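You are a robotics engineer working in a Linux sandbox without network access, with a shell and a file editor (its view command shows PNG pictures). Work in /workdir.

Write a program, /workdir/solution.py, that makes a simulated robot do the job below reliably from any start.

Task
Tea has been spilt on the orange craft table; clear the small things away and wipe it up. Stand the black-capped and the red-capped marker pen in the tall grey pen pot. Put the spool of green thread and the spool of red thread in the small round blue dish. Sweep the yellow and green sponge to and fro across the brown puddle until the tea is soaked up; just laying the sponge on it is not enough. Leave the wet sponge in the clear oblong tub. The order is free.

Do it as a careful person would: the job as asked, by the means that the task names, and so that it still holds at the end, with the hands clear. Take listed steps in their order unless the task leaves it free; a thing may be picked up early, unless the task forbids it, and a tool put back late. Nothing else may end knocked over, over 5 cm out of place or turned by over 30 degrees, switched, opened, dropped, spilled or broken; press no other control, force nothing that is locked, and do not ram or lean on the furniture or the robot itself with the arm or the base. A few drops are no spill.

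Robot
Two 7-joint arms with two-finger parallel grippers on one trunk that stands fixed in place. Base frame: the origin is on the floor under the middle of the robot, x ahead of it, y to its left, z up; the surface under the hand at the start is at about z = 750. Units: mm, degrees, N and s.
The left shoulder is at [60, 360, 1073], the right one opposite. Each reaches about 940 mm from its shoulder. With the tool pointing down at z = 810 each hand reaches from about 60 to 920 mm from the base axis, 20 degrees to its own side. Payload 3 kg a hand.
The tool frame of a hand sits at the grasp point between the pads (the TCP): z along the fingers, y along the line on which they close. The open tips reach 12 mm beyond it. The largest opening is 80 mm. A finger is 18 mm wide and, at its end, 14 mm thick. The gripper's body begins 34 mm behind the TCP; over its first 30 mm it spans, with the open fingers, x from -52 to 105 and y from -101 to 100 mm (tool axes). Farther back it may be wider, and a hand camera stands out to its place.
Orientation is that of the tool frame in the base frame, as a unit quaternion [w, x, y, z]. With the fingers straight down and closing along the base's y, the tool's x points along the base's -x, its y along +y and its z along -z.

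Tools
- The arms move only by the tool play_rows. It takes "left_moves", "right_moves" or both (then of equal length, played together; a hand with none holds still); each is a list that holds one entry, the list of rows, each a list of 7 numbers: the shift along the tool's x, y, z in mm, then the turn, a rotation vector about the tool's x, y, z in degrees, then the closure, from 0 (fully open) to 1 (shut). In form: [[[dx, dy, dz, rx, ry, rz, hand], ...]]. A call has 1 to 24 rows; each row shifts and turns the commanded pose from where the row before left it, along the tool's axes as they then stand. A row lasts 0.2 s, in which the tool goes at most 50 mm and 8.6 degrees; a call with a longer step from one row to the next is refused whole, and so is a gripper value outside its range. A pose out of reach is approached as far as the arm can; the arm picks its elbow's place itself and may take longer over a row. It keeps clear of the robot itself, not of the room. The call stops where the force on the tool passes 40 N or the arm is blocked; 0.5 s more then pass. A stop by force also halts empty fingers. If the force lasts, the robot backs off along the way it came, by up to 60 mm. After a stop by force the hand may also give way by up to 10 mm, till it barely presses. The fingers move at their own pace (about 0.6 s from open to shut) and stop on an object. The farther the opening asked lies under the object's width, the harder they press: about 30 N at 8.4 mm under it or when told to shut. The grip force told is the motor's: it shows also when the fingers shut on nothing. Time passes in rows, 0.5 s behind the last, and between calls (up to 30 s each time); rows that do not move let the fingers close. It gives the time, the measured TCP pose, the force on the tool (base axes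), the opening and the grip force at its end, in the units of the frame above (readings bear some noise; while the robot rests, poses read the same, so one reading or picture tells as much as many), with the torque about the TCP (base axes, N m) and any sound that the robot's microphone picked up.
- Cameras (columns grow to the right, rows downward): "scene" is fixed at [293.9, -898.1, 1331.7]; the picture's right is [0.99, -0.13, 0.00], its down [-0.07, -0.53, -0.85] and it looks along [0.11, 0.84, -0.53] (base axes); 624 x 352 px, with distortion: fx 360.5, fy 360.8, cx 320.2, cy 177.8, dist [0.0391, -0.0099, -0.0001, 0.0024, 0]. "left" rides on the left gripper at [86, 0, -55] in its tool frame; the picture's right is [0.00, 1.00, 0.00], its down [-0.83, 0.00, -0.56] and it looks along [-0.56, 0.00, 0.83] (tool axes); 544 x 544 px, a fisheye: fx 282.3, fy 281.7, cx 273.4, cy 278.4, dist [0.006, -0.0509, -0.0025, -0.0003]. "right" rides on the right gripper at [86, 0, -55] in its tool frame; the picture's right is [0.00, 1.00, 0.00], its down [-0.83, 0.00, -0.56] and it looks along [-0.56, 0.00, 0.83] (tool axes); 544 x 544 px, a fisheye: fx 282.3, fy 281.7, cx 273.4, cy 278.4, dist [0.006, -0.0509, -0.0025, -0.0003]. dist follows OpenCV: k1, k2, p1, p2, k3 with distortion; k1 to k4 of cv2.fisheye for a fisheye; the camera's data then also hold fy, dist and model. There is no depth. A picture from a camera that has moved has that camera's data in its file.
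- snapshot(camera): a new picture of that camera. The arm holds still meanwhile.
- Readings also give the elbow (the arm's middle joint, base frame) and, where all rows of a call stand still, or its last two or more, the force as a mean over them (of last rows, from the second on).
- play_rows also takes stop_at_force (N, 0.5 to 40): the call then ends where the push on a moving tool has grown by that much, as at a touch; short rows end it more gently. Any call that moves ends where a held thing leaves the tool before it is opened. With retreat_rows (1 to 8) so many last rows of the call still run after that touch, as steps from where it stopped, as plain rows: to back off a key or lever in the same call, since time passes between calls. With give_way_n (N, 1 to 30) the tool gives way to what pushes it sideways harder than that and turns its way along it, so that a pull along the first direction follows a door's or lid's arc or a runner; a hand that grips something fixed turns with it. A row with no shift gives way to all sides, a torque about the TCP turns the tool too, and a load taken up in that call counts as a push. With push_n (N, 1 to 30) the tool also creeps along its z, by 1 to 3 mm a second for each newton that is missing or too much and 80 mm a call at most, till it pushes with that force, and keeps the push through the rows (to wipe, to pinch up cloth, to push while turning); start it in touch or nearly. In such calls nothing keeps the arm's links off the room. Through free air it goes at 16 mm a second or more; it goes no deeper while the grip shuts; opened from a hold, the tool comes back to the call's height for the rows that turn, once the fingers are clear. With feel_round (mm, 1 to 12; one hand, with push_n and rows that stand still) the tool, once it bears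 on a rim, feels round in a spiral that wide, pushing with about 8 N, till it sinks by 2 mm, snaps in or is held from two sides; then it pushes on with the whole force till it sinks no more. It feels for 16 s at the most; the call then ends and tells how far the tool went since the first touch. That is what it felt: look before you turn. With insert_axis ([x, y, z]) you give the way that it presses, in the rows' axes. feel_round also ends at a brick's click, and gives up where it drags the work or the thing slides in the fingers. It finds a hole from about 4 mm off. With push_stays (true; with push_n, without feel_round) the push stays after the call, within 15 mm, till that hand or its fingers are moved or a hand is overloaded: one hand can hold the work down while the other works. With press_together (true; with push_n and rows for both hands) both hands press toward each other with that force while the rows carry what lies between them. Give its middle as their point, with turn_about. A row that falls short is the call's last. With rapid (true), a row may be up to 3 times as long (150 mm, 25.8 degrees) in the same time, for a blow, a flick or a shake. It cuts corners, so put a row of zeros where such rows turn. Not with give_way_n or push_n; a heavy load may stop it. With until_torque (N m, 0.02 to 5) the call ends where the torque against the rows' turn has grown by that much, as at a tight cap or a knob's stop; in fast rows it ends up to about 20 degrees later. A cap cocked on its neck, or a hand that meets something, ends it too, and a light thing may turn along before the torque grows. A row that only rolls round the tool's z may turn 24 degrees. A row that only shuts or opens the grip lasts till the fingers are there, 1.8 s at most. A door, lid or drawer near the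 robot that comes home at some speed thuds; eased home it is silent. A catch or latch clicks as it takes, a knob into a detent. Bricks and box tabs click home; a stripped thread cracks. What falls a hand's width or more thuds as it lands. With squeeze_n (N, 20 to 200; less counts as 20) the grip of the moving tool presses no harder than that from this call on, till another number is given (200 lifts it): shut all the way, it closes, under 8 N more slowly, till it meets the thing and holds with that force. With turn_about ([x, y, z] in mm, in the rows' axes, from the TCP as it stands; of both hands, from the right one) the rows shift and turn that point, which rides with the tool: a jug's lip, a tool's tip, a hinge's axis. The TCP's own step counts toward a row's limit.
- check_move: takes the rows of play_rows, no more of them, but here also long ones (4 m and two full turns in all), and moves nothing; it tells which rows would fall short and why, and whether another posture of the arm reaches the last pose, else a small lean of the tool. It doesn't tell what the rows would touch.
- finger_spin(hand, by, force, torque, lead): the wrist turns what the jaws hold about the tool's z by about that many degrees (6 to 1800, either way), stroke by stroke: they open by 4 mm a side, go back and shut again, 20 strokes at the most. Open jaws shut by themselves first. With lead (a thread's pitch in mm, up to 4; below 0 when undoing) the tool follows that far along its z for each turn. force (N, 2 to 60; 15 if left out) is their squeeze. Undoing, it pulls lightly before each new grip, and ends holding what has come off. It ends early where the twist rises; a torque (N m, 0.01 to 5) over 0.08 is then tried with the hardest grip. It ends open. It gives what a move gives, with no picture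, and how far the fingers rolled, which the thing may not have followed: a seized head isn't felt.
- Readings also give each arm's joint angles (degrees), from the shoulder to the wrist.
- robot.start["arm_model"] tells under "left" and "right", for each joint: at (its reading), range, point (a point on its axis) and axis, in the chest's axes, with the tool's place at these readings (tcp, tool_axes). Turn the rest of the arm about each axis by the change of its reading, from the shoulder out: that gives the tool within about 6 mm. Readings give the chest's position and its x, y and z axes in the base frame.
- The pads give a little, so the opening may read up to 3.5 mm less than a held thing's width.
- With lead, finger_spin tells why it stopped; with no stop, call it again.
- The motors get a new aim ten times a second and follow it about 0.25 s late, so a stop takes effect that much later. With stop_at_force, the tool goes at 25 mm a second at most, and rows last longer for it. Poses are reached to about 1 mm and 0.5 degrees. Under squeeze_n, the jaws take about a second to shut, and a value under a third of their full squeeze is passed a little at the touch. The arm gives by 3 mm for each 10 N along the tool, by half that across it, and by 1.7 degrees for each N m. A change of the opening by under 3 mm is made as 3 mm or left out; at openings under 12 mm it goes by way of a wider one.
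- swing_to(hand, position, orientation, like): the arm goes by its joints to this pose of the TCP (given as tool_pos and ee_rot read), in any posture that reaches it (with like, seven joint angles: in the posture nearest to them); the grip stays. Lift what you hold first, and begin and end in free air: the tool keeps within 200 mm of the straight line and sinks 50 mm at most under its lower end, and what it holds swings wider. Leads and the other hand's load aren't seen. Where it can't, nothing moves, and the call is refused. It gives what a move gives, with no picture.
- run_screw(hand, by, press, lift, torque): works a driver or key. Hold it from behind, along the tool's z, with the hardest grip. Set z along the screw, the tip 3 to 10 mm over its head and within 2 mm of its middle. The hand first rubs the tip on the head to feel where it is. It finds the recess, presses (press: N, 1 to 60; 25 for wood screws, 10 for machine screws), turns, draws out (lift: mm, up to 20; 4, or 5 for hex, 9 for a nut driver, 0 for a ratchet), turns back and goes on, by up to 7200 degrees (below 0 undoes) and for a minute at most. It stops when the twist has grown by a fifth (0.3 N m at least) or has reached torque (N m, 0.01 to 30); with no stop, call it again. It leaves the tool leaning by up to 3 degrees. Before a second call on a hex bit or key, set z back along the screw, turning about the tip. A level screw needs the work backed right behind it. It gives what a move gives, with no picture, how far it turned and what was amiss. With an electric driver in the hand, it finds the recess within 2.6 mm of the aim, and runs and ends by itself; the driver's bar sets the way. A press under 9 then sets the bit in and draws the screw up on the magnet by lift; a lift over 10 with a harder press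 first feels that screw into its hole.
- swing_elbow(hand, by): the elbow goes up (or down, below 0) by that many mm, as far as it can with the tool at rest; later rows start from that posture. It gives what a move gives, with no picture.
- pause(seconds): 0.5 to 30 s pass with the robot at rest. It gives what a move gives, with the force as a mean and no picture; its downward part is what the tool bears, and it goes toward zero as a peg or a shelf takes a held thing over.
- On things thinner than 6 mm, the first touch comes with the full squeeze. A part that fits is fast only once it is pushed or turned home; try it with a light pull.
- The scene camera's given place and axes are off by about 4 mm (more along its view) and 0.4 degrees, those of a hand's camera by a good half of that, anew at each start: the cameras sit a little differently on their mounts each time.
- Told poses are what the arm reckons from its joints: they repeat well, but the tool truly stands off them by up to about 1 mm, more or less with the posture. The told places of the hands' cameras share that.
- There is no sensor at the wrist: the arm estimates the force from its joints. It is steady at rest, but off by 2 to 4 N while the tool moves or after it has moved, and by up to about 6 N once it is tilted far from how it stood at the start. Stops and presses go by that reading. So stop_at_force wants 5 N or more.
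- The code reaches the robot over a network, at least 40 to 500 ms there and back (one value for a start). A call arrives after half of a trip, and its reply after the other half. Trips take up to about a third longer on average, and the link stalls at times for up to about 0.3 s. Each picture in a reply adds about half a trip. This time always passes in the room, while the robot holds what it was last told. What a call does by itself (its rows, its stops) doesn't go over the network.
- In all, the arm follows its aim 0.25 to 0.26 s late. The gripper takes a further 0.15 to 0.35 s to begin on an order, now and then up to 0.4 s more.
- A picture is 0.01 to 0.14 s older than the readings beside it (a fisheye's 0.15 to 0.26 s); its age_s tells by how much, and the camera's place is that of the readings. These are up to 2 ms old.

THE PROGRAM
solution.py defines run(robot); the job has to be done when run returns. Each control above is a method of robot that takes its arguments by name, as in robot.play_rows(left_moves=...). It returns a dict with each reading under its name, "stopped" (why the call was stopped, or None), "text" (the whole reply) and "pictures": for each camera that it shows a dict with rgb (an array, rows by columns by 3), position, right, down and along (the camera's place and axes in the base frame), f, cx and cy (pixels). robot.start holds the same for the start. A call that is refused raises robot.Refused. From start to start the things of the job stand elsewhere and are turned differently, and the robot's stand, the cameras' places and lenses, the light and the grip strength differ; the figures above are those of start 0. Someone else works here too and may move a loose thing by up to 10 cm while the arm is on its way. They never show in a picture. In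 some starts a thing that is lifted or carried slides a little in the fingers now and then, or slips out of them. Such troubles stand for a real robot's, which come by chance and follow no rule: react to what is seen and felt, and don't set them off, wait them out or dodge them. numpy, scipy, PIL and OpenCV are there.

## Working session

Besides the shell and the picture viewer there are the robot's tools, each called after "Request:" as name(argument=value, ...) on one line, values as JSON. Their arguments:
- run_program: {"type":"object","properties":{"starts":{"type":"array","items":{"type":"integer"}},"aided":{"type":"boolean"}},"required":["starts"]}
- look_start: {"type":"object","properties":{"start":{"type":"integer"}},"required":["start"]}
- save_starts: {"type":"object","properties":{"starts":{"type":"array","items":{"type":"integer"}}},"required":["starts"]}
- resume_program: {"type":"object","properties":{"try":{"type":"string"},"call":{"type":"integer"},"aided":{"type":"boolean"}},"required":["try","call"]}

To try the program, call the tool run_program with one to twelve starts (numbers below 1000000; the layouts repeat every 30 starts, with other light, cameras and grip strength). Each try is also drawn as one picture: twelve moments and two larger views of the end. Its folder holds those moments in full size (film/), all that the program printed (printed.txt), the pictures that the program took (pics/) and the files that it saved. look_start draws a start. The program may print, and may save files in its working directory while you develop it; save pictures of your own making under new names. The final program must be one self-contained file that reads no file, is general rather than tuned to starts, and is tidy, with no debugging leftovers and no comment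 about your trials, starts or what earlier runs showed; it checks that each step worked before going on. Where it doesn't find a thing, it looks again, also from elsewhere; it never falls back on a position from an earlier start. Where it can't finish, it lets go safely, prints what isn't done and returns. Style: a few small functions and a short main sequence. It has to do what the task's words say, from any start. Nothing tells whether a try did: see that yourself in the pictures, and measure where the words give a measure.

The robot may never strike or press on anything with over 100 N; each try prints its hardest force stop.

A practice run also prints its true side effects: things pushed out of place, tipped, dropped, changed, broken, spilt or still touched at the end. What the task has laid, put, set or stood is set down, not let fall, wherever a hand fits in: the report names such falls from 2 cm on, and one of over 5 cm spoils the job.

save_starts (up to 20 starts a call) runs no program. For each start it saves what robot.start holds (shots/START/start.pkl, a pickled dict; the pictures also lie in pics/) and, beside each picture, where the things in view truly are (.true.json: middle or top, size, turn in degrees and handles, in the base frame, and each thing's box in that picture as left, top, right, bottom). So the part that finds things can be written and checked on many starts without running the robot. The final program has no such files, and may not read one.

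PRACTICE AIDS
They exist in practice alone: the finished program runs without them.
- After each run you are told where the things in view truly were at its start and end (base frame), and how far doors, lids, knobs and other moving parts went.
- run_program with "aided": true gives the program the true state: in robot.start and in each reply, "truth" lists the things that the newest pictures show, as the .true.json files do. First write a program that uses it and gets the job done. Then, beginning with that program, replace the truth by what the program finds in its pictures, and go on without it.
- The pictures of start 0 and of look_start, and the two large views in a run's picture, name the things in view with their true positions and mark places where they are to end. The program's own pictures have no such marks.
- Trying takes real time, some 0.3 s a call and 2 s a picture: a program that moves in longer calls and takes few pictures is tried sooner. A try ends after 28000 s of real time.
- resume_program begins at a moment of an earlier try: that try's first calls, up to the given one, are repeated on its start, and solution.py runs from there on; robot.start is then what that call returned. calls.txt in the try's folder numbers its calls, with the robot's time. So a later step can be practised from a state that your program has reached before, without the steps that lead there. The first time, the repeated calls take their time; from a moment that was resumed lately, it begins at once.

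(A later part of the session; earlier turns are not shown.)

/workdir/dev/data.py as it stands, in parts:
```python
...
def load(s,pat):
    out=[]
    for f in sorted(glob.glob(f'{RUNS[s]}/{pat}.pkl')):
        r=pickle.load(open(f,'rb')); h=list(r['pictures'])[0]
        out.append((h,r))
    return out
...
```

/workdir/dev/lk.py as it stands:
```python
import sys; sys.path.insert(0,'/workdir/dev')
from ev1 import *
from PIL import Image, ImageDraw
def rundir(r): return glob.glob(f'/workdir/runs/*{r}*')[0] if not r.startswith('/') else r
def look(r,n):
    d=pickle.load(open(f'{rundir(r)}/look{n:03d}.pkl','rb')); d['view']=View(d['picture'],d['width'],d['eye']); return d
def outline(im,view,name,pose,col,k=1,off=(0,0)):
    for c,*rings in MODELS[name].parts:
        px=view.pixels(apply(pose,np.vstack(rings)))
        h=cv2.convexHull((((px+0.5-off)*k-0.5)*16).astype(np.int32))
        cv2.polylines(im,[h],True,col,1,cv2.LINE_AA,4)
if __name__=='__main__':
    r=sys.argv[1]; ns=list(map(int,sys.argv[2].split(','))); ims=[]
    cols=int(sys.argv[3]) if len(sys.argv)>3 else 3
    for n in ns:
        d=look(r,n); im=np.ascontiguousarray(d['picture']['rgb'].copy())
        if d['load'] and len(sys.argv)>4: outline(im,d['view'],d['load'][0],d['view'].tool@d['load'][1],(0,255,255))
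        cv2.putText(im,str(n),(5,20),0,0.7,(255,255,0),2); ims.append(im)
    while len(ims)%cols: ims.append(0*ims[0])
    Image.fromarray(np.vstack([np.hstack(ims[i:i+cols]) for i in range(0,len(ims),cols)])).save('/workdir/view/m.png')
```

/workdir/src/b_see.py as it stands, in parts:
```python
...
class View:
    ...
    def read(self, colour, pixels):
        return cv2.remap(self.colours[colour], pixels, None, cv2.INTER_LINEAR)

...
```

Request:
run_program(starts=[260,261,262,263,264,265,266,267,268,269])

```text
start 260: the program ran to its end; ended at 411 s after 186 calls; force stops 0; side effects: none; picture: runs/028_start260/film.png
truly, at the start (base frame, mm): marker pen middle [570.0, 319.0, 759.0], turned -91.0 degrees; pen pot middle [642.0, 531.0, 799.0], turned 9.0 degrees; marker pen middle [777.0, 260.0, 759.0], turned 63.0 degrees; thread spool middle [592.0, -201.0, 771.0], turned -124.0 degrees; dish for yarn ends middle [793.0, -351.0, 773.0], turned -87.0 degrees; thread spool middle [705.0, -357.0, 771.0], turned -162.0 degrees; sponge middle [612.0, -110.0, 766.0]; plastic tub middle [628.0, -556.0, 780.0], turned 76.0 degrees
truly, at the end (base frame, mm): marker pen middle [643.0, 517.0, 819.0], turned -83.0 degrees; pen pot middle [642.0, 531.0, 799.0], turned 9.0 degrees; marker pen middle [615.0, 531.0, 822.0], turned -12.0 degrees; thread spool middle [774.0, -354.0, 779.0], turned -125.0 degrees; dish for yarn ends middle [793.0, -351.0, 773.0], turned -87.0 degrees; thread spool middle [815.0, -355.0, 779.0], turned 4.0 degrees; sponge middle [625.0, -567.0, 770.0]; plastic tub middle [628.0, -556.0, 780.0], turned 76.0 degrees
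done

start 261: the program ran to its end; ended at 441 s after 195 calls; force stops 0; side effects: none; picture: runs/028_start261/film.png
truly, at the start (base frame, mm): marker pen middle [557.0, 183.0, 759.0], turned -82.0 degrees; pen pot middle [692.0, 243.0, 799.0], turned 107.0 degrees; marker pen middle [736.0, 481.0, 759.0], turned 2.0 degrees; thread spool middle [815.0, -293.0, 771.0], turned -98.0 degrees; dish for yarn ends middle [557.0, -399.0, 773.0], turned -101.0 degrees; thread spool middle [717.0, -174.0, 771.0], turned -35.0 degrees; sponge middle [710.0, -389.0, 766.0]; plastic tub middle [625.0, -612.0, 780.0], turned 97.0 degrees
truly, at the end (base frame, mm): marker pen middle [687.0, 230.0, 819.0], turned -95.0 degrees; pen pot middle [692.0, 243.0, 799.0], turned 107.0 degrees; marker pen middle [712.0, 258.0, 821.0], turned -87.0 degrees; thread spool middle [575.0, -400.0, 779.0], turned -97.0 degrees; dish for yarn ends middle [557.0, -399.0, 773.0], turned -101.0 degrees; thread spool middle [539.0, -400.0, 779.0], turned -38.0 degrees; sponge middle [624.0, -601.0, 770.0]; plastic tub middle [625.0, -612.0, 780.0], turned 96.0 degrees
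done

start 262: the program ran to its end; ended at 488 s after 221 calls; force stops 0; side effects: none; picture: runs/028_start262/film.png
truly, at the start (base frame, mm): marker pen middle [671.0, 195.0, 759.0], turned 26.0 degrees; pen pot middle [718.0, 538.0, 799.0], turned -159.0 degrees; marker pen middle [781.0, 354.0, 759.0], turned 151.0 degrees; thread spool middle [629.0, -235.0, 771.0], turned -34.0 degrees; dish for yarn ends middle [594.0, -340.0, 773.0], turned 81.0 degrees; thread spool middle [723.0, -240.0, 771.0], turned 53.0 degrees; sponge middle [662.0, -97.0, 766.0]; plastic tub middle [609.0, -553.0, 780.0], turned 44.0 degrees
truly, at the end (base frame, mm): marker pen middle [728.0, 529.0, 819.0], turned -40.0 degrees; pen pot middle [718.0, 538.0, 799.0], turned -159.0 degrees; marker pen middle [722.0, 561.0, 821.0], turned -42.0 degrees; thread spool middle [576.0, -342.0, 779.0], turned -33.0 degrees; dish for yarn ends middle [594.0, -340.0, 773.0], turned 81.0 degrees; thread spool middle [610.0, -340.0, 779.0], turned 53.0 degrees; sponge middle [600.0, -562.0, 770.0]; plastic tub middle [608.0, -554.0, 780.0], turned 44.0 degrees
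trying again: the red pen slipped out
done

start 263: the program ran to its end; ended at 366 s after 174 calls; force stops 0; side effects: none; picture: runs/028_start263/film.png
truly, at the start (base frame, mm): marker pen middle [436.0, 188.0, 759.0], turned -87.0 degrees; pen pot middle [456.0, 464.0, 799.0], turned -78.0 degrees; marker pen middle [784.0, 304.0, 759.0], turned -14.0 degrees; thread spool middle [508.0, -189.0, 771.0], turned 48.0 degrees; dish for yarn ends middle [671.0, -280.0, 773.0], turned 12.0 degrees; thread spool middle [555.0, -349.0, 771.0], turned -136.0 degrees; sponge middle [662.0, -168.0, 766.0]; plastic tub middle [488.0, -546.0, 780.0], turned -164.0 degrees
truly, at the end (base frame, mm): marker pen middle [468.0, 447.0, 821.0], turned -119.0 degrees; pen pot middle [456.0, 463.0, 799.0], turned -78.0 degrees; marker pen middle [438.0, 465.0, 821.0], turned -56.0 degrees; thread spool middle [656.0, -280.0, 779.0], turned 39.0 degrees; dish for yarn ends middle [671.0, -280.0, 773.0], turned 12.0 degrees; thread spool middle [686.0, -277.0, 779.0], turned -139.0 degrees; sponge middle [479.0, -549.0, 770.0]; plastic tub middle [488.0, -546.0, 780.0], turned -164.0 degrees; yarn skein middle [764.0, 600.0, 790.0], turned 90.0 degrees
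done

start 264: the program ran to its end; ended at 514 s after 221 calls; force stops 0; side effects: none; picture: runs/028_start264/film.png
truly, at the start (base frame, mm): marker pen middle [460.0, 199.0, 759.0], turned 79.0 degrees; pen pot middle [459.0, 488.0, 799.0], turned -21.0 degrees; marker pen middle [550.0, 340.0, 759.0], turned 73.0 degrees; thread spool middle [496.0, -37.0, 771.0], turned 20.0 degrees; dish for yarn ends middle [565.0, -287.0, 773.0], turned -95.0 degrees; thread spool middle [534.0, -92.0, 771.0], turned -128.0 degrees; sponge middle [458.0, -294.0, 766.0]; plastic tub middle [495.0, -525.0, 780.0], turned -52.0 degrees
truly, at the end (base frame, mm): marker pen middle [466.0, 477.0, 819.0], turned -49.0 degrees; pen pot middle [459.0, 488.0, 799.0], turned -21.0 degrees; marker pen middle [470.0, 505.0, 821.0], turned -23.0 degrees; thread spool middle [551.0, -291.0, 779.0], turned 17.0 degrees; dish for yarn ends middle [569.0, -290.0, 773.0], turned -96.0 degrees; thread spool middle [584.0, -289.0, 779.0], turned -128.0 degrees; sponge middle [488.0, -515.0, 770.0]; plastic tub middle [494.0, -524.0, 780.0], turned -52.0 degrees; yarn skein middle [695.0, -555.0, 798.0], turned 90.0 degrees; red yarn middle [695.0, 511.0, 753.0]; yarn skein middle [664.0, 700.0, 790.0], turned 90.0 degrees
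truly, parts that move: dial turns from 0 (shut) to 355 (open) degrees: 0 at the start, 0 to 0 on the way, 0 at the end
trying again: the black pen slipped out
trying again: the black pen slipped out
done

start 265: the program ran to its end; ended at 429 s after 200 calls; force stops 0; side effects: none; picture: runs/028_start265/film.png
truly, at the start (base frame, mm): marker pen middle [581.0, 432.0, 759.0], turned -62.0 degrees; pen pot middle [619.0, 703.0, 799.0], turned 46.0 degrees; marker pen middle [691.0, 327.0, 759.0], turned -165.0 degrees; thread spool middle [767.0, -188.0, 771.0], turned 66.0 degrees; dish for yarn ends middle [722.0, -394.0, 773.0], turned 71.0 degrees; thread spool middle [565.0, 30.0, 771.0], turned 12.0 degrees; sponge middle [571.0, -83.0, 766.0]; plastic tub middle [556.0, -323.0, 780.0], turned 86.0 degrees
truly, at the end (base frame, mm): marker pen middle [623.0, 691.0, 819.0], turned -63.0 degrees; pen pot middle [619.0, 703.0, 799.0], turned 46.0 degrees; marker pen middle [640.0, 719.0, 822.0], turned -104.0 degrees; thread spool middle [704.0, -393.0, 779.0], turned 64.0 degrees; dish for yarn ends middle [722.0, -394.0, 773.0], turned 71.0 degrees; thread spool middle [735.0, -393.0, 779.0], turned 8.0 degrees; sponge middle [555.0, -335.0, 770.0]; plastic tub middle [555.0, -324.0, 780.0], turned 85.0 degrees
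done

start 266: the program ran to its end; ended at 497 s after 209 calls; force stops 0; side effects: none; picture: runs/028_start266/film.png
truly, at the start (base frame, mm): marker pen middle [564.0, 236.0, 759.0], turned -142.0 degrees; pen pot middle [736.0, 601.0, 799.0], turned -90.0 degrees; marker pen middle [566.0, 401.0, 759.0], turned 73.0 degrees; thread spool middle [598.0, -229.0, 771.0], turned 178.0 degrees; dish for yarn ends middle [781.0, -174.0, 773.0], turned -172.0 degrees; thread spool middle [774.0, 16.0, 771.0], turned 124.0 degrees; sponge middle [579.0, -67.0, 766.0]; plastic tub middle [677.0, -446.0, 780.0], turned 44.0 degrees
truly, at the end (base frame, mm): marker pen middle [730.0, 596.0, 816.0], turned -96.0 degrees; pen pot middle [736.0, 601.0, 799.0], turned -90.0 degrees; marker pen middle [751.0, 618.0, 821.0], turned -70.0 degrees; thread spool middle [764.0, -174.0, 779.0], turned 178.0 degrees; dish for yarn ends middle [781.0, -174.0, 773.0], turned -172.0 degrees; thread spool middle [796.0, -182.0, 779.0], turned 123.0 degrees; sponge middle [667.0, -454.0, 770.0]; plastic tub middle [676.0, -447.0, 780.0], turned 44.0 degrees
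trying again: the black pen is not between the fingers
done

start 267: the program ran to its end; ended at 528 s after 205 calls; force stops 0; side effects: none; picture: runs/028_start267/film.png
truly, at the start (base frame, mm): marker pen middle [545.0, 481.0, 759.0], turned -94.0 degrees; pen pot middle [671.0, 710.0, 799.0], turned 41.0 degrees; marker pen middle [771.0, 276.0, 759.0], turned 122.0 degrees; thread spool middle [758.0, -104.0, 771.0], turned 88.0 degrees; dish for yarn ends middle [698.0, -462.0, 773.0], turned -167.0 degrees; thread spool middle [855.0, -296.0, 771.0], turned 83.0 degrees; sponge middle [680.0, -112.0, 766.0]; plastic tub middle [602.0, -296.0, 780.0], turned -115.0 degrees
truly, at the end (base frame, mm): marker pen middle [670.0, 697.0, 819.0], turned -89.0 degrees; pen pot middle [671.0, 710.0, 799.0], turned 41.0 degrees; marker pen middle [647.0, 713.0, 821.0], turned -72.0 degrees; thread spool middle [680.0, -462.0, 779.0], turned 88.0 degrees; dish for yarn ends middle [698.0, -462.0, 773.0], turned -167.0 degrees; thread spool middle [716.0, -460.0, 779.0], turned 82.0 degrees; sponge middle [607.0, -284.0, 770.0]; plastic tub middle [603.0, -294.0, 780.0], turned -115.0 degrees
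truly, parts that move: dial turns from 0 (shut) to 355 (open) degrees: 0 at the start, 0 to 0 on the way, 0 at the end
trying again: the red pen slipped out
done

start 268: the program ran to its end; ended at 619 s after 255 calls; force stops 0; side effects: none; picture: runs/028_start268/film.png
truly, at the start (base frame, mm): marker pen middle [688.0, 89.0, 759.0], turned 166.0 degrees; pen pot middle [662.0, 611.0, 799.0], turned -168.0 degrees; marker pen middle [629.0, 190.0, 759.0], turned 49.0 degrees; thread spool middle [762.0, -60.0, 771.0], turned -127.0 degrees; dish for yarn ends middle [753.0, -334.0, 773.0], turned -112.0 degrees; thread spool middle [751.0, -430.0, 771.0], turned 8.0 degrees; sponge middle [652.0, -136.0, 766.0]; plastic tub middle [582.0, -624.0, 780.0], turned -179.0 degrees
truly, at the end (base frame, mm): marker pen middle [670.0, 600.0, 819.0], turned -47.0 degrees; pen pot middle [662.0, 611.0, 799.0], turned -168.0 degrees; marker pen middle [673.0, 632.0, 821.0], turned -56.0 degrees; thread spool middle [770.0, -336.0, 779.0], turned -137.0 degrees; dish for yarn ends middle [753.0, -334.0, 773.0], turned -112.0 degrees; thread spool middle [736.0, -335.0, 779.0], turned 9.0 degrees; sponge middle [569.0, -625.0, 770.0]; plastic tub middle [581.0, -624.0, 780.0], turned -179.0 degrees
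trying again: the black pen slipped out
done

start 269: the program ran to its end; ended at 585 s after 217 calls; force stops 0; side effects: none; picture: runs/028_start269/film.png
truly, at the start (base frame, mm): marker pen middle [655.0, 262.0, 759.0], turned 31.0 degrees; pen pot middle [672.0, 377.0, 799.0], turned 134.0 degrees; marker pen middle [785.0, 452.0, 759.0], turned 109.0 degrees; thread spool middle [578.0, -267.0, 771.0], turned -128.0 degrees; dish for yarn ends middle [762.0, -261.0, 773.0], turned -132.0 degrees; thread spool middle [559.0, -45.0, 771.0], turned -141.0 degrees; sponge middle [649.0, -117.0, 766.0]; plastic tub middle [687.0, -500.0, 780.0], turned -102.0 degrees
truly, at the end (base frame, mm): marker pen middle [664.0, 366.0, 819.0], turned -119.0 degrees; pen pot middle [672.0, 377.0, 799.0], turned 134.0 degrees; marker pen middle [693.0, 371.0, 821.0], turned -130.0 degrees; thread spool middle [743.0, -261.0, 779.0], turned -128.0 degrees; dish for yarn ends middle [762.0, -261.0, 773.0], turned -132.0 degrees; thread spool middle [778.0, -261.0, 779.0], turned -140.0 degrees; sponge middle [688.0, -488.0, 770.0]; plastic tub middle [687.0, -499.0, 780.0], turned -101.0 degrees
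trying again: the fingers missed the sponge
done
```

```bash
cd /workdir && export OMP_NUM_THREADS=1 OPENBLAS_NUM_THREADS=1 && python dev/tea.py 027 && cp view/tea.png view/tea27.png && python dev/tea.py 028 && cp view/tea.png view/tea28.png; grep -c . runs/02[678]*/printed.txt | head -0; grep -h "trying again" runs/02[678]*/printed.txt | sort | uniq -c
```

```text
      1 trying again: the black pen is not between the fingers
      6 trying again: the black pen slipped out
      1 trying again: the fingers missed the black pen
      1 trying again: the fingers missed the green spool
      1 trying again: the fingers missed the sponge
      1 trying again: the green spool is not between the fingers
      1 trying again: the red pen is not between the fingers
      7 trying again: the red pen slipped out
```

View /workdir/view/tea27.png

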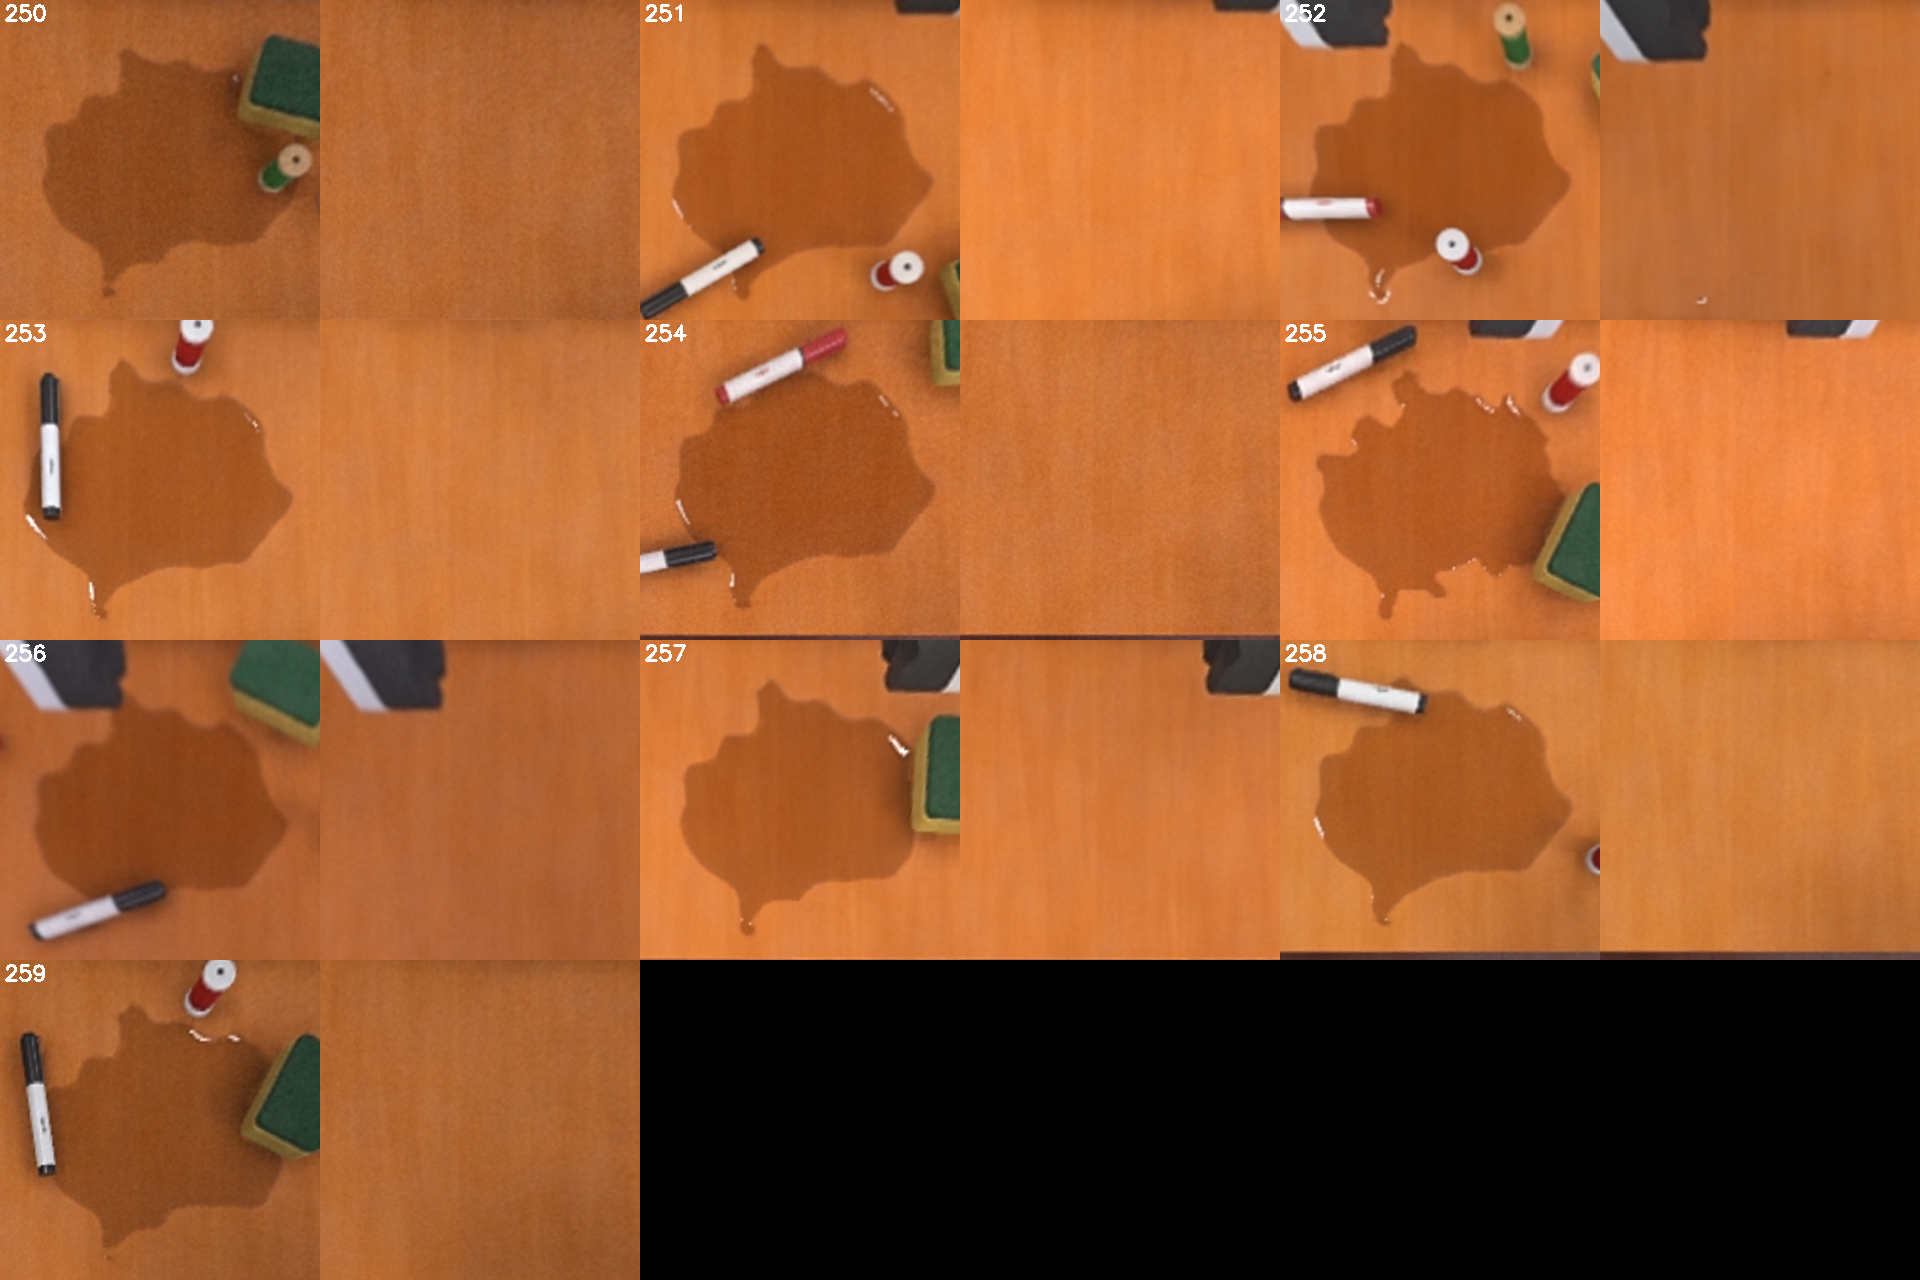

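View /workdir/view/tea28.png

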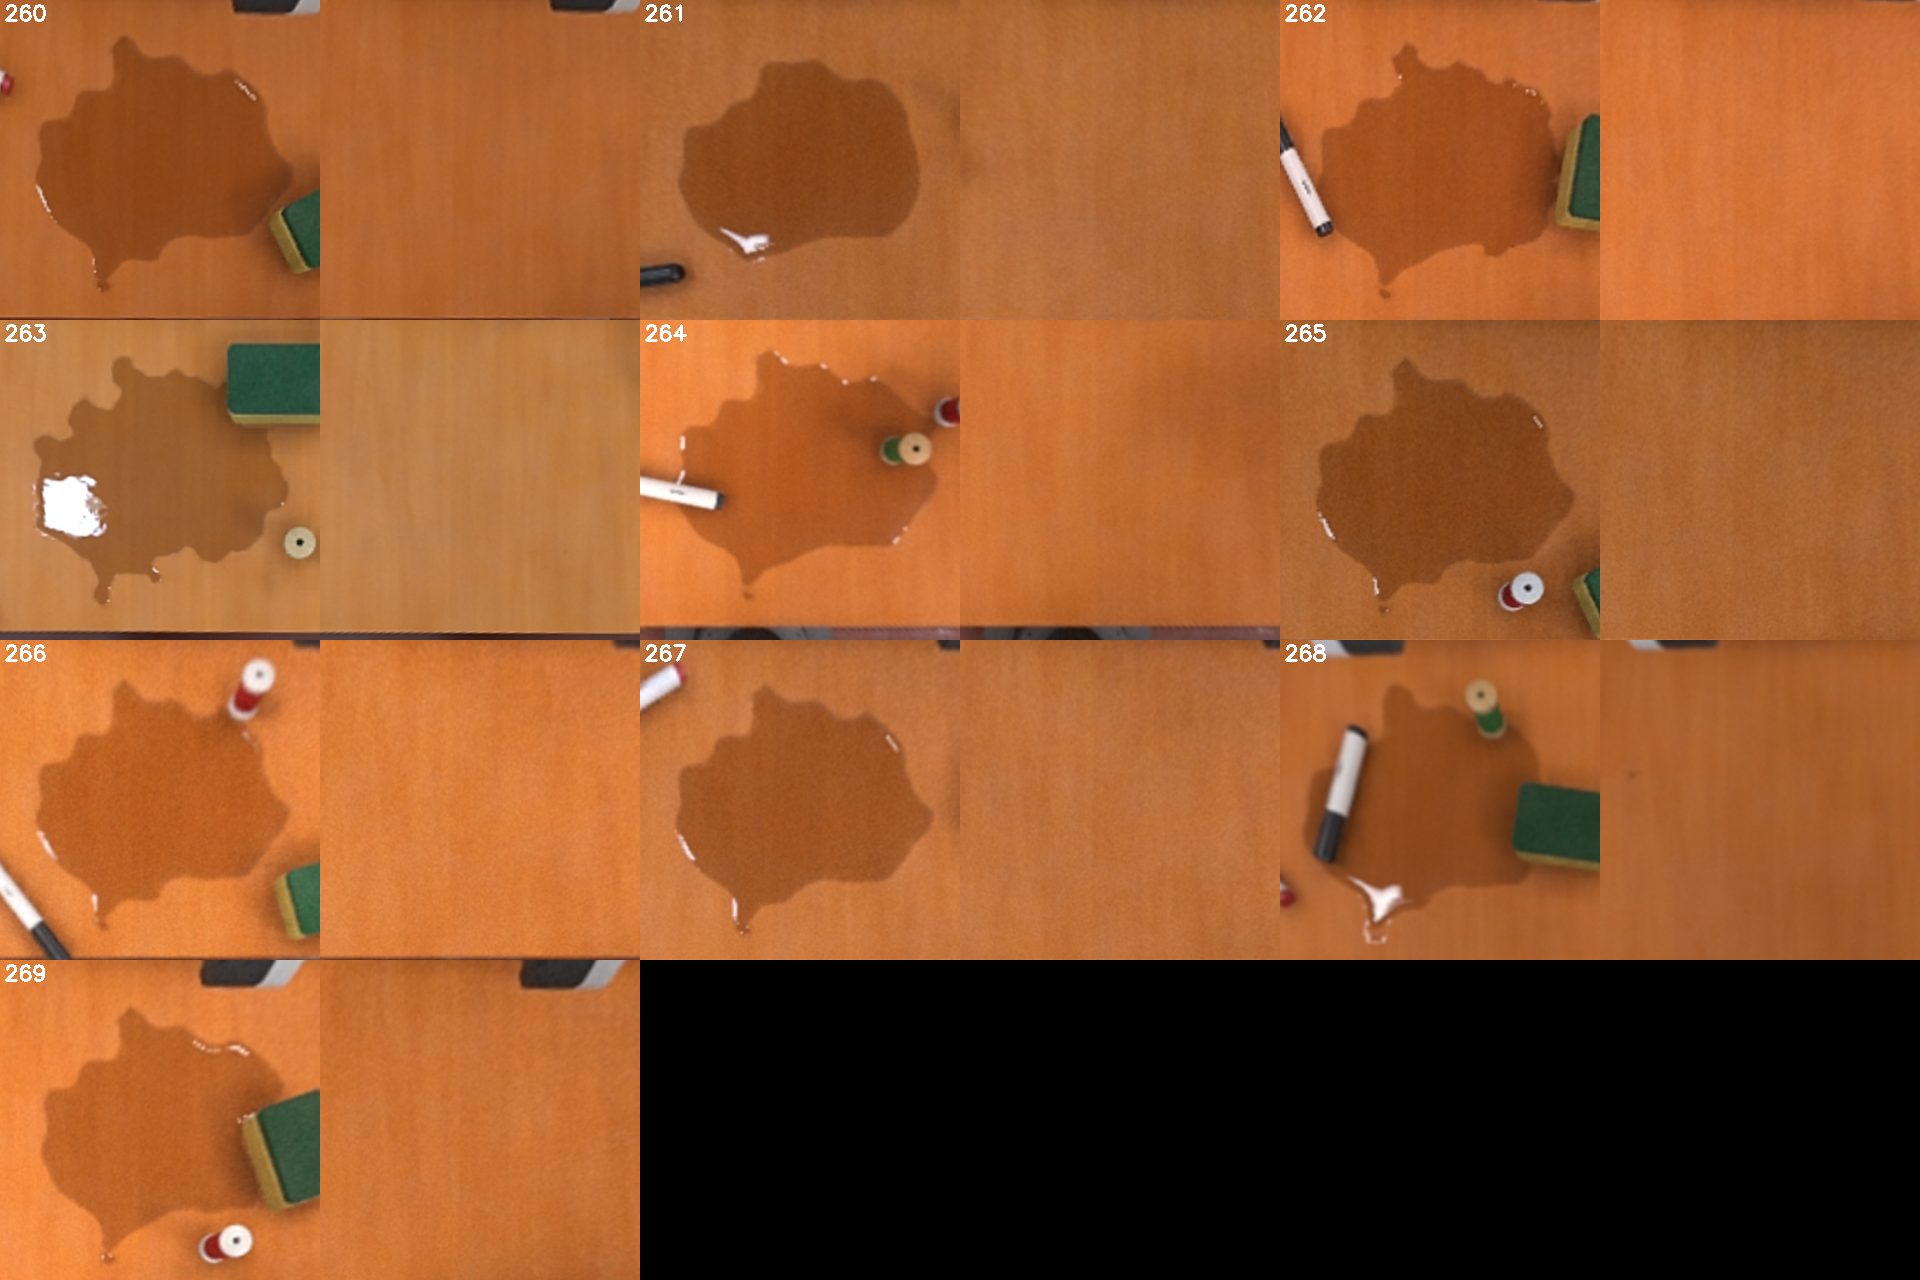

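```bash
cd /workdir && diff dev/solution_021.py solution.py; for d in runs/0*; do n=$(grep -c "slipped out" $d/printed.txt 2>/dev/null); echo -n "$(basename $d):$n "; done | fold -w 200; echo; ls runs/026_start243
```

```text
412a413,422
> def propped_pose(views, tub, end):
>     """How the sponge may be lying in the tub with one end caught on the wall."""
>     def prop(along, across, more):
>         slant = turn(y=-25 - more)
>         height = FLOOR["tub"] - tub[2, 3] + abs(slant[2, :3]) @ MODELS["sponge"].box.half
>         return tub @ turn(z=end) @ shift(18 + along, across, height) @ slant
> 
>     return refine(nearest_views(views, tub), "sponge", prop, [4, 2, 6])
> 
> 
417c427,428
<     return resting_poses(views, name, home[:2, 3] - 27, home[:2, 3] + 27, FLOOR[HOME[name]])
---
>     propped = [propped_pose(views, home, end) for end in (0, 180) if name == "sponge"]
>     return propped + resting_poses(views, name, home[:2, 3] - 27, home[:2, 3] + 27, FLOOR[HOME[name]])
720c731
<         pose = set_down(load, orientation, tub[:2, 3] + 12 * ahead, FLOOR["tub"], RIM["tub"] + 3)
---
>         pose = set_down(load, orientation, tub[:2, 3] + 16 * ahead, FLOOR["tub"], RIM["tub"] + 3)
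841c852
<         """A new view; it also shows where a held pen or spool has slid to in the fingers."""
---
>         """A new view; it also shows where a held thing has slid to in the fingers."""
847c858
<             seen = None if name == "sponge" else held_pose(view, name, grip)
---
>             seen = held_pose(view, name, grip)
003_start0:0 004_start0:0 005_start0:0 006_start0:0 007_start0:0 008_start40:0 008_start41:0 008_start42:0 008_start43:0 008_start44:0 008_start45:0 008_start46:0 008_start47:0 008_start48:0 008_start
49:0 009_start50:0 009_start51:0 009_start52:0 009_start53:0 009_start54:0 009_start55:0 009_start56:0 009_start57:0 009_start58:0 009_start59:0 010_start60:0 010_start61:0 010_start62:0 010_start63:0
 010_start64:0 010_start65:0 010_start66:0 010_start67:0 010_start68:0 010_start69:0 011_start40:4 012_start41:0 012_start42:0 012_start43:0 012_start44:0 013_start102:0 013_start103:0 013_start104:4 
013_start105:0 013_start107:4 013_start111:0 013_start113:0 013_start119:0 014_start120:0 014_start121:0 014_start122:0 014_start125:0 015_start132:0 015_start133:3 015_start134:0 015_start135:0 015_s
tart137:0 015_start149:0 016_start150:0 016_start151:0 016_start152:0 016_start153:4 016_start154:0 016_start155:8 016_start164:9 017_start153:0 017_start155:0 017_start164:2 018_start107:4 018_start1
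53:2 018_start155:2 019_start156:0 019_start157:0 019_start158:0 019_start159:0 019_start160:0 019_start161:0 019_start166:0 019_start168:0 019_start169:0 020_start170:0 020_start171:0 020_start172:0 
020_start173:0 020_start174:0 020_start175:0 020_start176:3 020_start177:0 020_start178:4 020_start187:0 020_start198:1 020_start199:0 021_start210:0 021_start211:0 021_start212:0 021_start213:0 021_s
tart214:0 021_start215:0 021_start216:0 021_start217:0 021_start218:0 021_start219:0 022_start220:0 022_start221:0 022_start222:0 022_start223:0 022_start224:0 022_start225:0 022_start226:0 022_start2
27:0 022_start228:0 022_start229:0 023_start230:0 023_start231:0 023_start232:0 023_start233:0 023_start234:0 023_start235:0 023_start236:0 023_start237:0 023_start238:0 023_start239:0 024_start236:0 
025_start236:0 026_start240:0 026_start241:0 026_start242:0 026_start243:1 026_start244:1 026_start245:1 026_start246:1 026_start247:0 026_start248:0 026_start249:0 027_start250:0 027_start251:0 027_s
tart252:1 027_start253:0 027_start254:0 027_start255:0 027_start256:1 027_start257:2 027_start258:0 027_start259:0 028_start260:0 028_start261:0 028_start262:1 028_start263:0 028_start264:2 028_start2
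65:0 028_start266:0 028_start267:1 028_start268:1 028_start269:0 
calls.txt
film
film.png
pics
printed.txt
solution.py
```

```bash
cd /workdir && export OMP_NUM_THREADS=1 OPENBLAS_NUM_THREADS=1 && python - <<'E'
import glob,json,numpy as np,re,os
for r in sorted(glob.glob('runs/02[678]_*')):
    t=open(r+'/printed.txt').read()
    if 'slipped' not in t: continue
    fs=sorted(f for f in glob.glob(r+'/pics/*.json') if 'true' not in f and not os.path.basename(f).startswith('000'))
    out=[]
    for f in fs[6:]:
        d=json.load(open(f)); p=np.round(d['position']).astype(int)
        out.append(f"{os.path.basename(f)[:5]}:{p[2]}")
    print(r, ' '.join(out[:36]))
E
sed -n 1,5p runs/026_start243/calls.txt; cat dev/trace.py
```

```text
runs/026_start243 020_l:963 024_l:864 030_l:1032 036_l:863 040_l:1031 044_l:919 048_l:818 051_l:848 058_l:1168 060_l:1148 063_l:1169 065_r:1169 068_r:1149 070_r:1168 074_l:955 078_l:855 084_l:1032 090_l:827 093_l:1031 096_l:1029 101_r:970 104_r:870 110_r:960 114_r:887 118_r:960 120_r:1002 123_r:969 127_r:870 132_r:961 137_r:887 140_r:960 146_l:927 149_l:829 172_l:856 182_l:1054 187_r:932
runs/026_start244 020_l:964 024_l:864 030_l:1031 036_l:863 040_l:1031 045_l:944 049_l:844 056_l:1169 058_l:1149 061_l:1168 063_r:1169 066_r:1148 068_r:1168 072_l:944 076_l:844 079_l:874 091_l:963 094_l:864 100_l:1029 106_l:856 110_l:1029 115_r:970 118_r:870 124_r:961 128_r:887 131_r:961 134_r:1002 137_r:968 140_r:870 146_r:960 150_r:887 154_r:961 157_r:926 160_r:829 184_r:859 193_r:1054
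runs/026_start245 023_l:964 027_l:864 033_l:1032 040_l:863 044_l:1031 049_l:964 053_l:863 061_l:1168 063_l:1148 066_l:1168 068_r:1169 071_r:1147 073_r:1169 078_l:963 082_l:863 088_l:1031 094_l:844 098_l:1031 103_r:983 107_r:883 112_r:977 117_r:900 120_r:977 123_r:1002 126_r:970 129_r:870 135_r:961 140_r:887 143_r:960 145_r:1002 151_l:958 155_l:859 177_l:887 187_l:1054 191_r:933 195_r:833
runs/026_start246 020_l:940 024_l:841 027_l:871 040_l:963 044_l:864 052_l:1031 059_l:1168 062_l:1149 065_l:1168 067_r:1169 070_r:1148 072_r:1169 076_l:964 080_l:863 086_l:1031 092_l:847 095_l:1030 101_r:969 105_r:870 112_r:959 116_r:887 120_r:959 122_r:1001 125_r:950 129_r:849 134_r:938 139_r:870 142_r:938 144_r:1002 148_r:935 151_r:833 174_r:862 185_r:1054 188_r:928 191_r:827 199_r:855
runs/027_start252 021_l:963 025_l:863 032_l:1030 039_l:862 043_l:1031 048_l:962 052_l:864 059_l:1169 062_l:1148 064_l:1168 067_r:1168 069_r:1149 071_r:1169 075_l:965 079_l:863 086_l:1031 092_l:846 095_l:1031 102_r:971 106_r:870 112_l:1168 114_l:1148 116_l:1170 118_r:1169 121_r:1149 123_r:1168 127_r:948 130_r:850 136_r:940 139_r:941 143_r:867 147_r:941 150_r:947 153_r:849 160_r:937 164_r:871
runs/027_start256 022_l:958 026_l:855 034_l:1029 041_l:841 045_l:1029 051_l:956 055_l:855 062_l:1168 065_l:1149 067_l:1169 070_r:1168 072_r:1149 075_r:1168 079_l:956 083_l:854 089_l:1029 095_l:824 098_l:1029 103_r:970 106_r:869 112_r:961 117_r:887 120_r:961 123_r:969 127_r:870 133_r:962 137_r:888 140_r:961 143_r:1002 145_r:1002 150_r:960 153_r:859 182_r:886 191_r:1056 194_r:928 197_r:828
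runs/027_start257 021_l:897 025_l:797 028_l:826 035_l:1168 038_l:1147 040_l:1169 043_r:1169 045_r:1149 048_r:1170 052_l:918 056_l:818 059_l:848 070_l:964 074_l:863 080_l:1031 086_l:1168 088_l:1148 090_l:1170 093_r:1169 095_r:1148 097_r:1170 101_l:954 104_l:854 111_l:1032 117_l:848 121_l:1032 126_l:922 129_l:823 132_l:854 144_l:963 147_l:864 153_l:1030 158_l:848 162_l:1029 166_r:951 170_r:850
runs/028_start262 020_l:955 024_l:855 030_l:1030 036_l:841 040_l:1030 045_l:955 049_l:855 057_l:1168 059_l:1149 062_l:1168 064_r:1169 067_r:1148 069_r:1170 073_l:940 077_l:841 080_l:870 092_l:963 095_l:863 101_l:1030 107_l:847 111_l:1030 116_r:969 119_r:871 125_r:961 129_r:887 132_r:961 135_r:1002 138_r:950 141_r:849 147_r:938 151_r:867 155_r:938 157_r:1001 163_l:929 166_l:829 189_l:855
runs/028_start264 020_l:963 024_l:864 033_l:1168 035_l:1148 038_l:1169 040_r:1170 043_r:1148 045_r:1166 049_l:955 053_l:855 059_l:1169 061_l:1147 063_l:1169 066_r:1168 068_r:1148 070_r:1169 074_l:954 078_l:855 083_l:1030 089_l:840 093_l:1030 097_l:896 100_l:797 103_l:827 115_l:963 118_l:863 124_l:1031 130_l:851 133_l:1030 135_l:1027 140_r:970 143_r:870 149_r:962 153_r:888 156_r:962 159_r:1001
runs/028_start267 022_l:963 026_l:863 032_l:1030 039_l:863 043_l:1029 049_l:961 053_l:864 060_l:1169 062_l:1147 065_l:1168 067_r:1168 070_r:1149 072_r:1168 076_l:963 080_l:864 087_l:1030 093_l:844 096_l:1030 101_r:950 105_r:849 110_r:939 114_r:940 118_r:865 121_r:939 125_r:950 128_r:850 134_r:939 138_r:872 142_r:939 147_l:932 151_l:828 175_l:855 184_l:1054 189_r:928 192_r:827 200_r:855
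runs/028_start268 021_l:917 025_l:818 028_l:848 042_l:964 046_l:864 054_l:1169 056_l:1148 059_l:1170 061_r:1169 064_r:1149 066_r:1169 070_l:919 074_l:819 077_l:849 088_l:963 091_l:863 097_l:1031 103_l:863 106_l:1031 110_l:962 113_l:863 119_l:1030 125_l:848 128_l:1031 133_r:951 136_r:849 142_r:941 146_r:867 150_r:940 153_r:949 156_r:850 162_r:939 166_r:866 169_r:939 173_r:959 176_r:860
1 2.7 s play_rows
2 4.2 s play_rows
3 4.3 s snapshot
4 7.2 s play_rows
5 7.3 s snapshot


# ================= development trace (not part of the program)
import pickle as _pk, time as _tm, functools as _ft
_TN={'pot':'pen pot','dish':'dish for yarn ends','tub':'plastic tub','sponge':'sponge','black pen':'marker pen','red pen':'marker pen','green spool':'thread spool','red spool':'thread spool'}
_S={'n':0,'pic':0,'truth':{}, 'depth':0,'cap':900}
class _Cap(BaseException): pass
import re as _re
_F=open('trace.txt','w')
def _p(*a):
    l=' '.join(str(x) for x in a); _F.write('  '*_S['depth']+l+'\n'); _F.flush()
    if _re.match(r'STOPPED|SOUND|CAPPED|calls|tea|NOTE',l): print(_re.sub(r'STOPPED stopped in row \d+ |; the commanded pose.*| spots.*','',l),flush=True)
def _ps(pose):
    if pose is None: return 'None'
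    s=lean_and_yaw(pose) if pose[2,2]<0.3 else None
    return '(%.0f,%.0f,%.0f)'%tuple(pose[:3,3])+(' lean(%.0f,%.0f) yaw%.0f'%tuple(s[3:]) if s is not None else '')
def _ts(pose): return '(%.1f,%.1f,%.1f) z[%.2f,%.2f,%.2f]'%(*pose[:3,3],*pose[:3,2])
class _Robot:
    def __init__(s,robot):
        s.r=robot; s.Refused=robot.Refused; s.start=robot.start
        if not all(h in s.start.get('pictures',{}) for h in SIDE):
            s.start=dict(robot.start); s.start.update(s.pause(seconds=0.5))
            s.start['pictures']={h:s.snapshot(camera=h)['pictures'][h] for h in SIDE}
    def __getattr__(s,name):
        def call(**kw):
            r=getattr(s.r,name)(**kw); _S['n']+=1
            if r.get('clock',0)>_S['cap']: raise _Cap()
            if name=='swing_elbow': _p('elbow',kw,r[kw['hand']+'_joint angles'],r['clock'])
            if name=='snapshot':
                _S['pic']+=1
                _S['last']=dict(picture=r['pictures'][kw['camera']],hand=kw['camera'],truth=r.get('truth'))
                for t in r.get('truth') or []: _S['truth'].setdefault(t['name'],[]).append((_S['pic'],t))
            if name=='check_move' and 'fall short' in r['text']: _p('check:',r['text'][:230].replace('\n',' '))
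            if r.get('stopped'): _p('STOPPED',r['stopped'])
            if name=='play_rows':
                m=[l for l in r['text'].split('\n') if 'sound' in l.lower() or 'heard' in l.lower()]
                if m: _p('SOUND',m)
            return r
        return call
def _wrap(owner,name,after=None,before=None):
    f=owner[name] if isinstance(owner,dict) else getattr(owner,name)
    @_ft.wraps(f)
    def g(*a,**k):
        if before: _p(before(*a,**k)); _S['depth']+=1
        try: r=f(*a,**k)
        except Setback as e:
            _p('!!',name,repr(e)); raise
        finally:
            if before: _S['depth']-=1
        if after:
            t=after(r,*a,**k)
            if t: _p(t)
        return r
    if isinstance(owner,dict): owner[name]=g
    else: setattr(owner,name,g)
def _mv(r,rig,hand,poses,*a,**k):
    st=rig.state; P=rig.pose(hand); w=wrist_at(hand,P); q=st[hand+'_joint angles']
    return '#%d t%.0f %s move%s n%d -> %s err%.1f %s F%s w%.1f/%.1f q5-7 %s model b%.0f r%.0f sp%.0f'%(_S['n'],st['clock'],hand[0],k or '',len(poses),_ps(P),np.linalg.norm(P[:3,3]-poses[-1][:3,3]),'ok' if r else 'SHORT of '+_ps(poses[-1]),np.round(st[hand+'_ft_force']).astype(int),st[hand+'_width'],st[hand+'_finger_force'],np.round(q[4:]).astype(int),w.bend,w.roll,w.spare)
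_wrap(Rig,'move',_mv)
_wrap(Rig,'set_fingers',lambda r,rig,hand,o:'#%d fingers %s -> w%.1f f%.1f'%(_S['n'],o,rig.state[hand+'_width'],rig.state[hand+'_finger_force']))
def _lk(r,rig,hand,*a,**k):
    d=_S['last']; d.update(width=rig.state[hand+'_width'],eye=rig.eyes[hand],load=rig.load[hand],things=dict(_S['place'].things),call=_S['n'])
    _pk.dump(d,open('look%03d.pkl'%_S['pic'],'wb'))
    x=''
    if rig.load[hand] and HOME[rig.load[hand][0]] in _S['place'].things:
        h=HOME[rig.load[hand][0]]; x='%s L%.2f'%(h,likeness([r],h,_S['place'].things[h]))
    return '#%d look %d %s %s'%(_S['n'],_S['pic'],hand,x)
_wrap(Rig,'look',_lk)
def _hp(r,view,name,grip):
    if r is None: return 'held %s NOT SEEN L%.2f'%(name,likeness([view],name,view.tool@grip))
    return 'held %s: %s tilt%.1f -> %s tilt%.1f L%.2f'%(name,grip[:3,3].round(1),upright_tilt(grip),r[:3,3].round(1),upright_tilt(r),likeness([view],name,view.tool@r))
_wrap(globals(),'held_pose',_hp)
def _fd(r,place,views,name,*a,**k):
    if not r: return 'find %s: NONE'%name
    P=place.things[name]; e=''
    c=[t for n,t in _S['truth'].get(_TN[name],[]) if n>_S['pic']-len(views)]
    if c:
        t=min(c,key=lambda t:np.linalg.norm(np.array(t['centre'])[:2]-P[:2,3])); e='err %s'%(P[:3,3]-t['centre']).round(1)
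    return 'find %s: %s L%.2f %s'%(name,_ts(P),likeness(nearest_views(views,P),name,P),e)
_wrap(Workplace,'find',_fd)
_wrap(Workplace,'best_option',lambda r,*a,**k:'option c%.0f %s op%d'%(r[0].cost,_ps(r[0].pose),r[0].opening))
for _n in ('find_puddle','find_stains'): _wrap(globals(),_n,lambda r,*a,**k:'tea %d spots %s'%(len(r),(r.min(0).round(),r.max(0).round()) if len(r) else ''))
for _n in ('survey','inspect','glance'): _wrap(Workplace,_n,before=lambda self,*a,_n=_n,**k:'%s %s'%(_n,[x for x in a if isinstance(x,str)]))
for _n in ('pick','let_down','set_aside','put_away','recover','sweep_tea','wipe_up'): _wrap(globals(),_n,before=lambda *a,_n=_n,**k:'%s %s  (call %d, cpu %.0f)'%(_n.upper(),[x for x in a if isinstance(x,str)],_S['n'],_tm.process_time()))
_init=Workplace.__init__
def _init2(self,*a,**k): _init(self,*a,**k); _S['place']=self
Workplace.__init__=_init2
_run=run
def run(robot):
    try: _run(_Robot(robot))
    except _Cap: _p('CAPPED')
    _p('calls',_S['n'],'pictures',_S['pic'],'cpu %.0f'%_tm.process_time())
```

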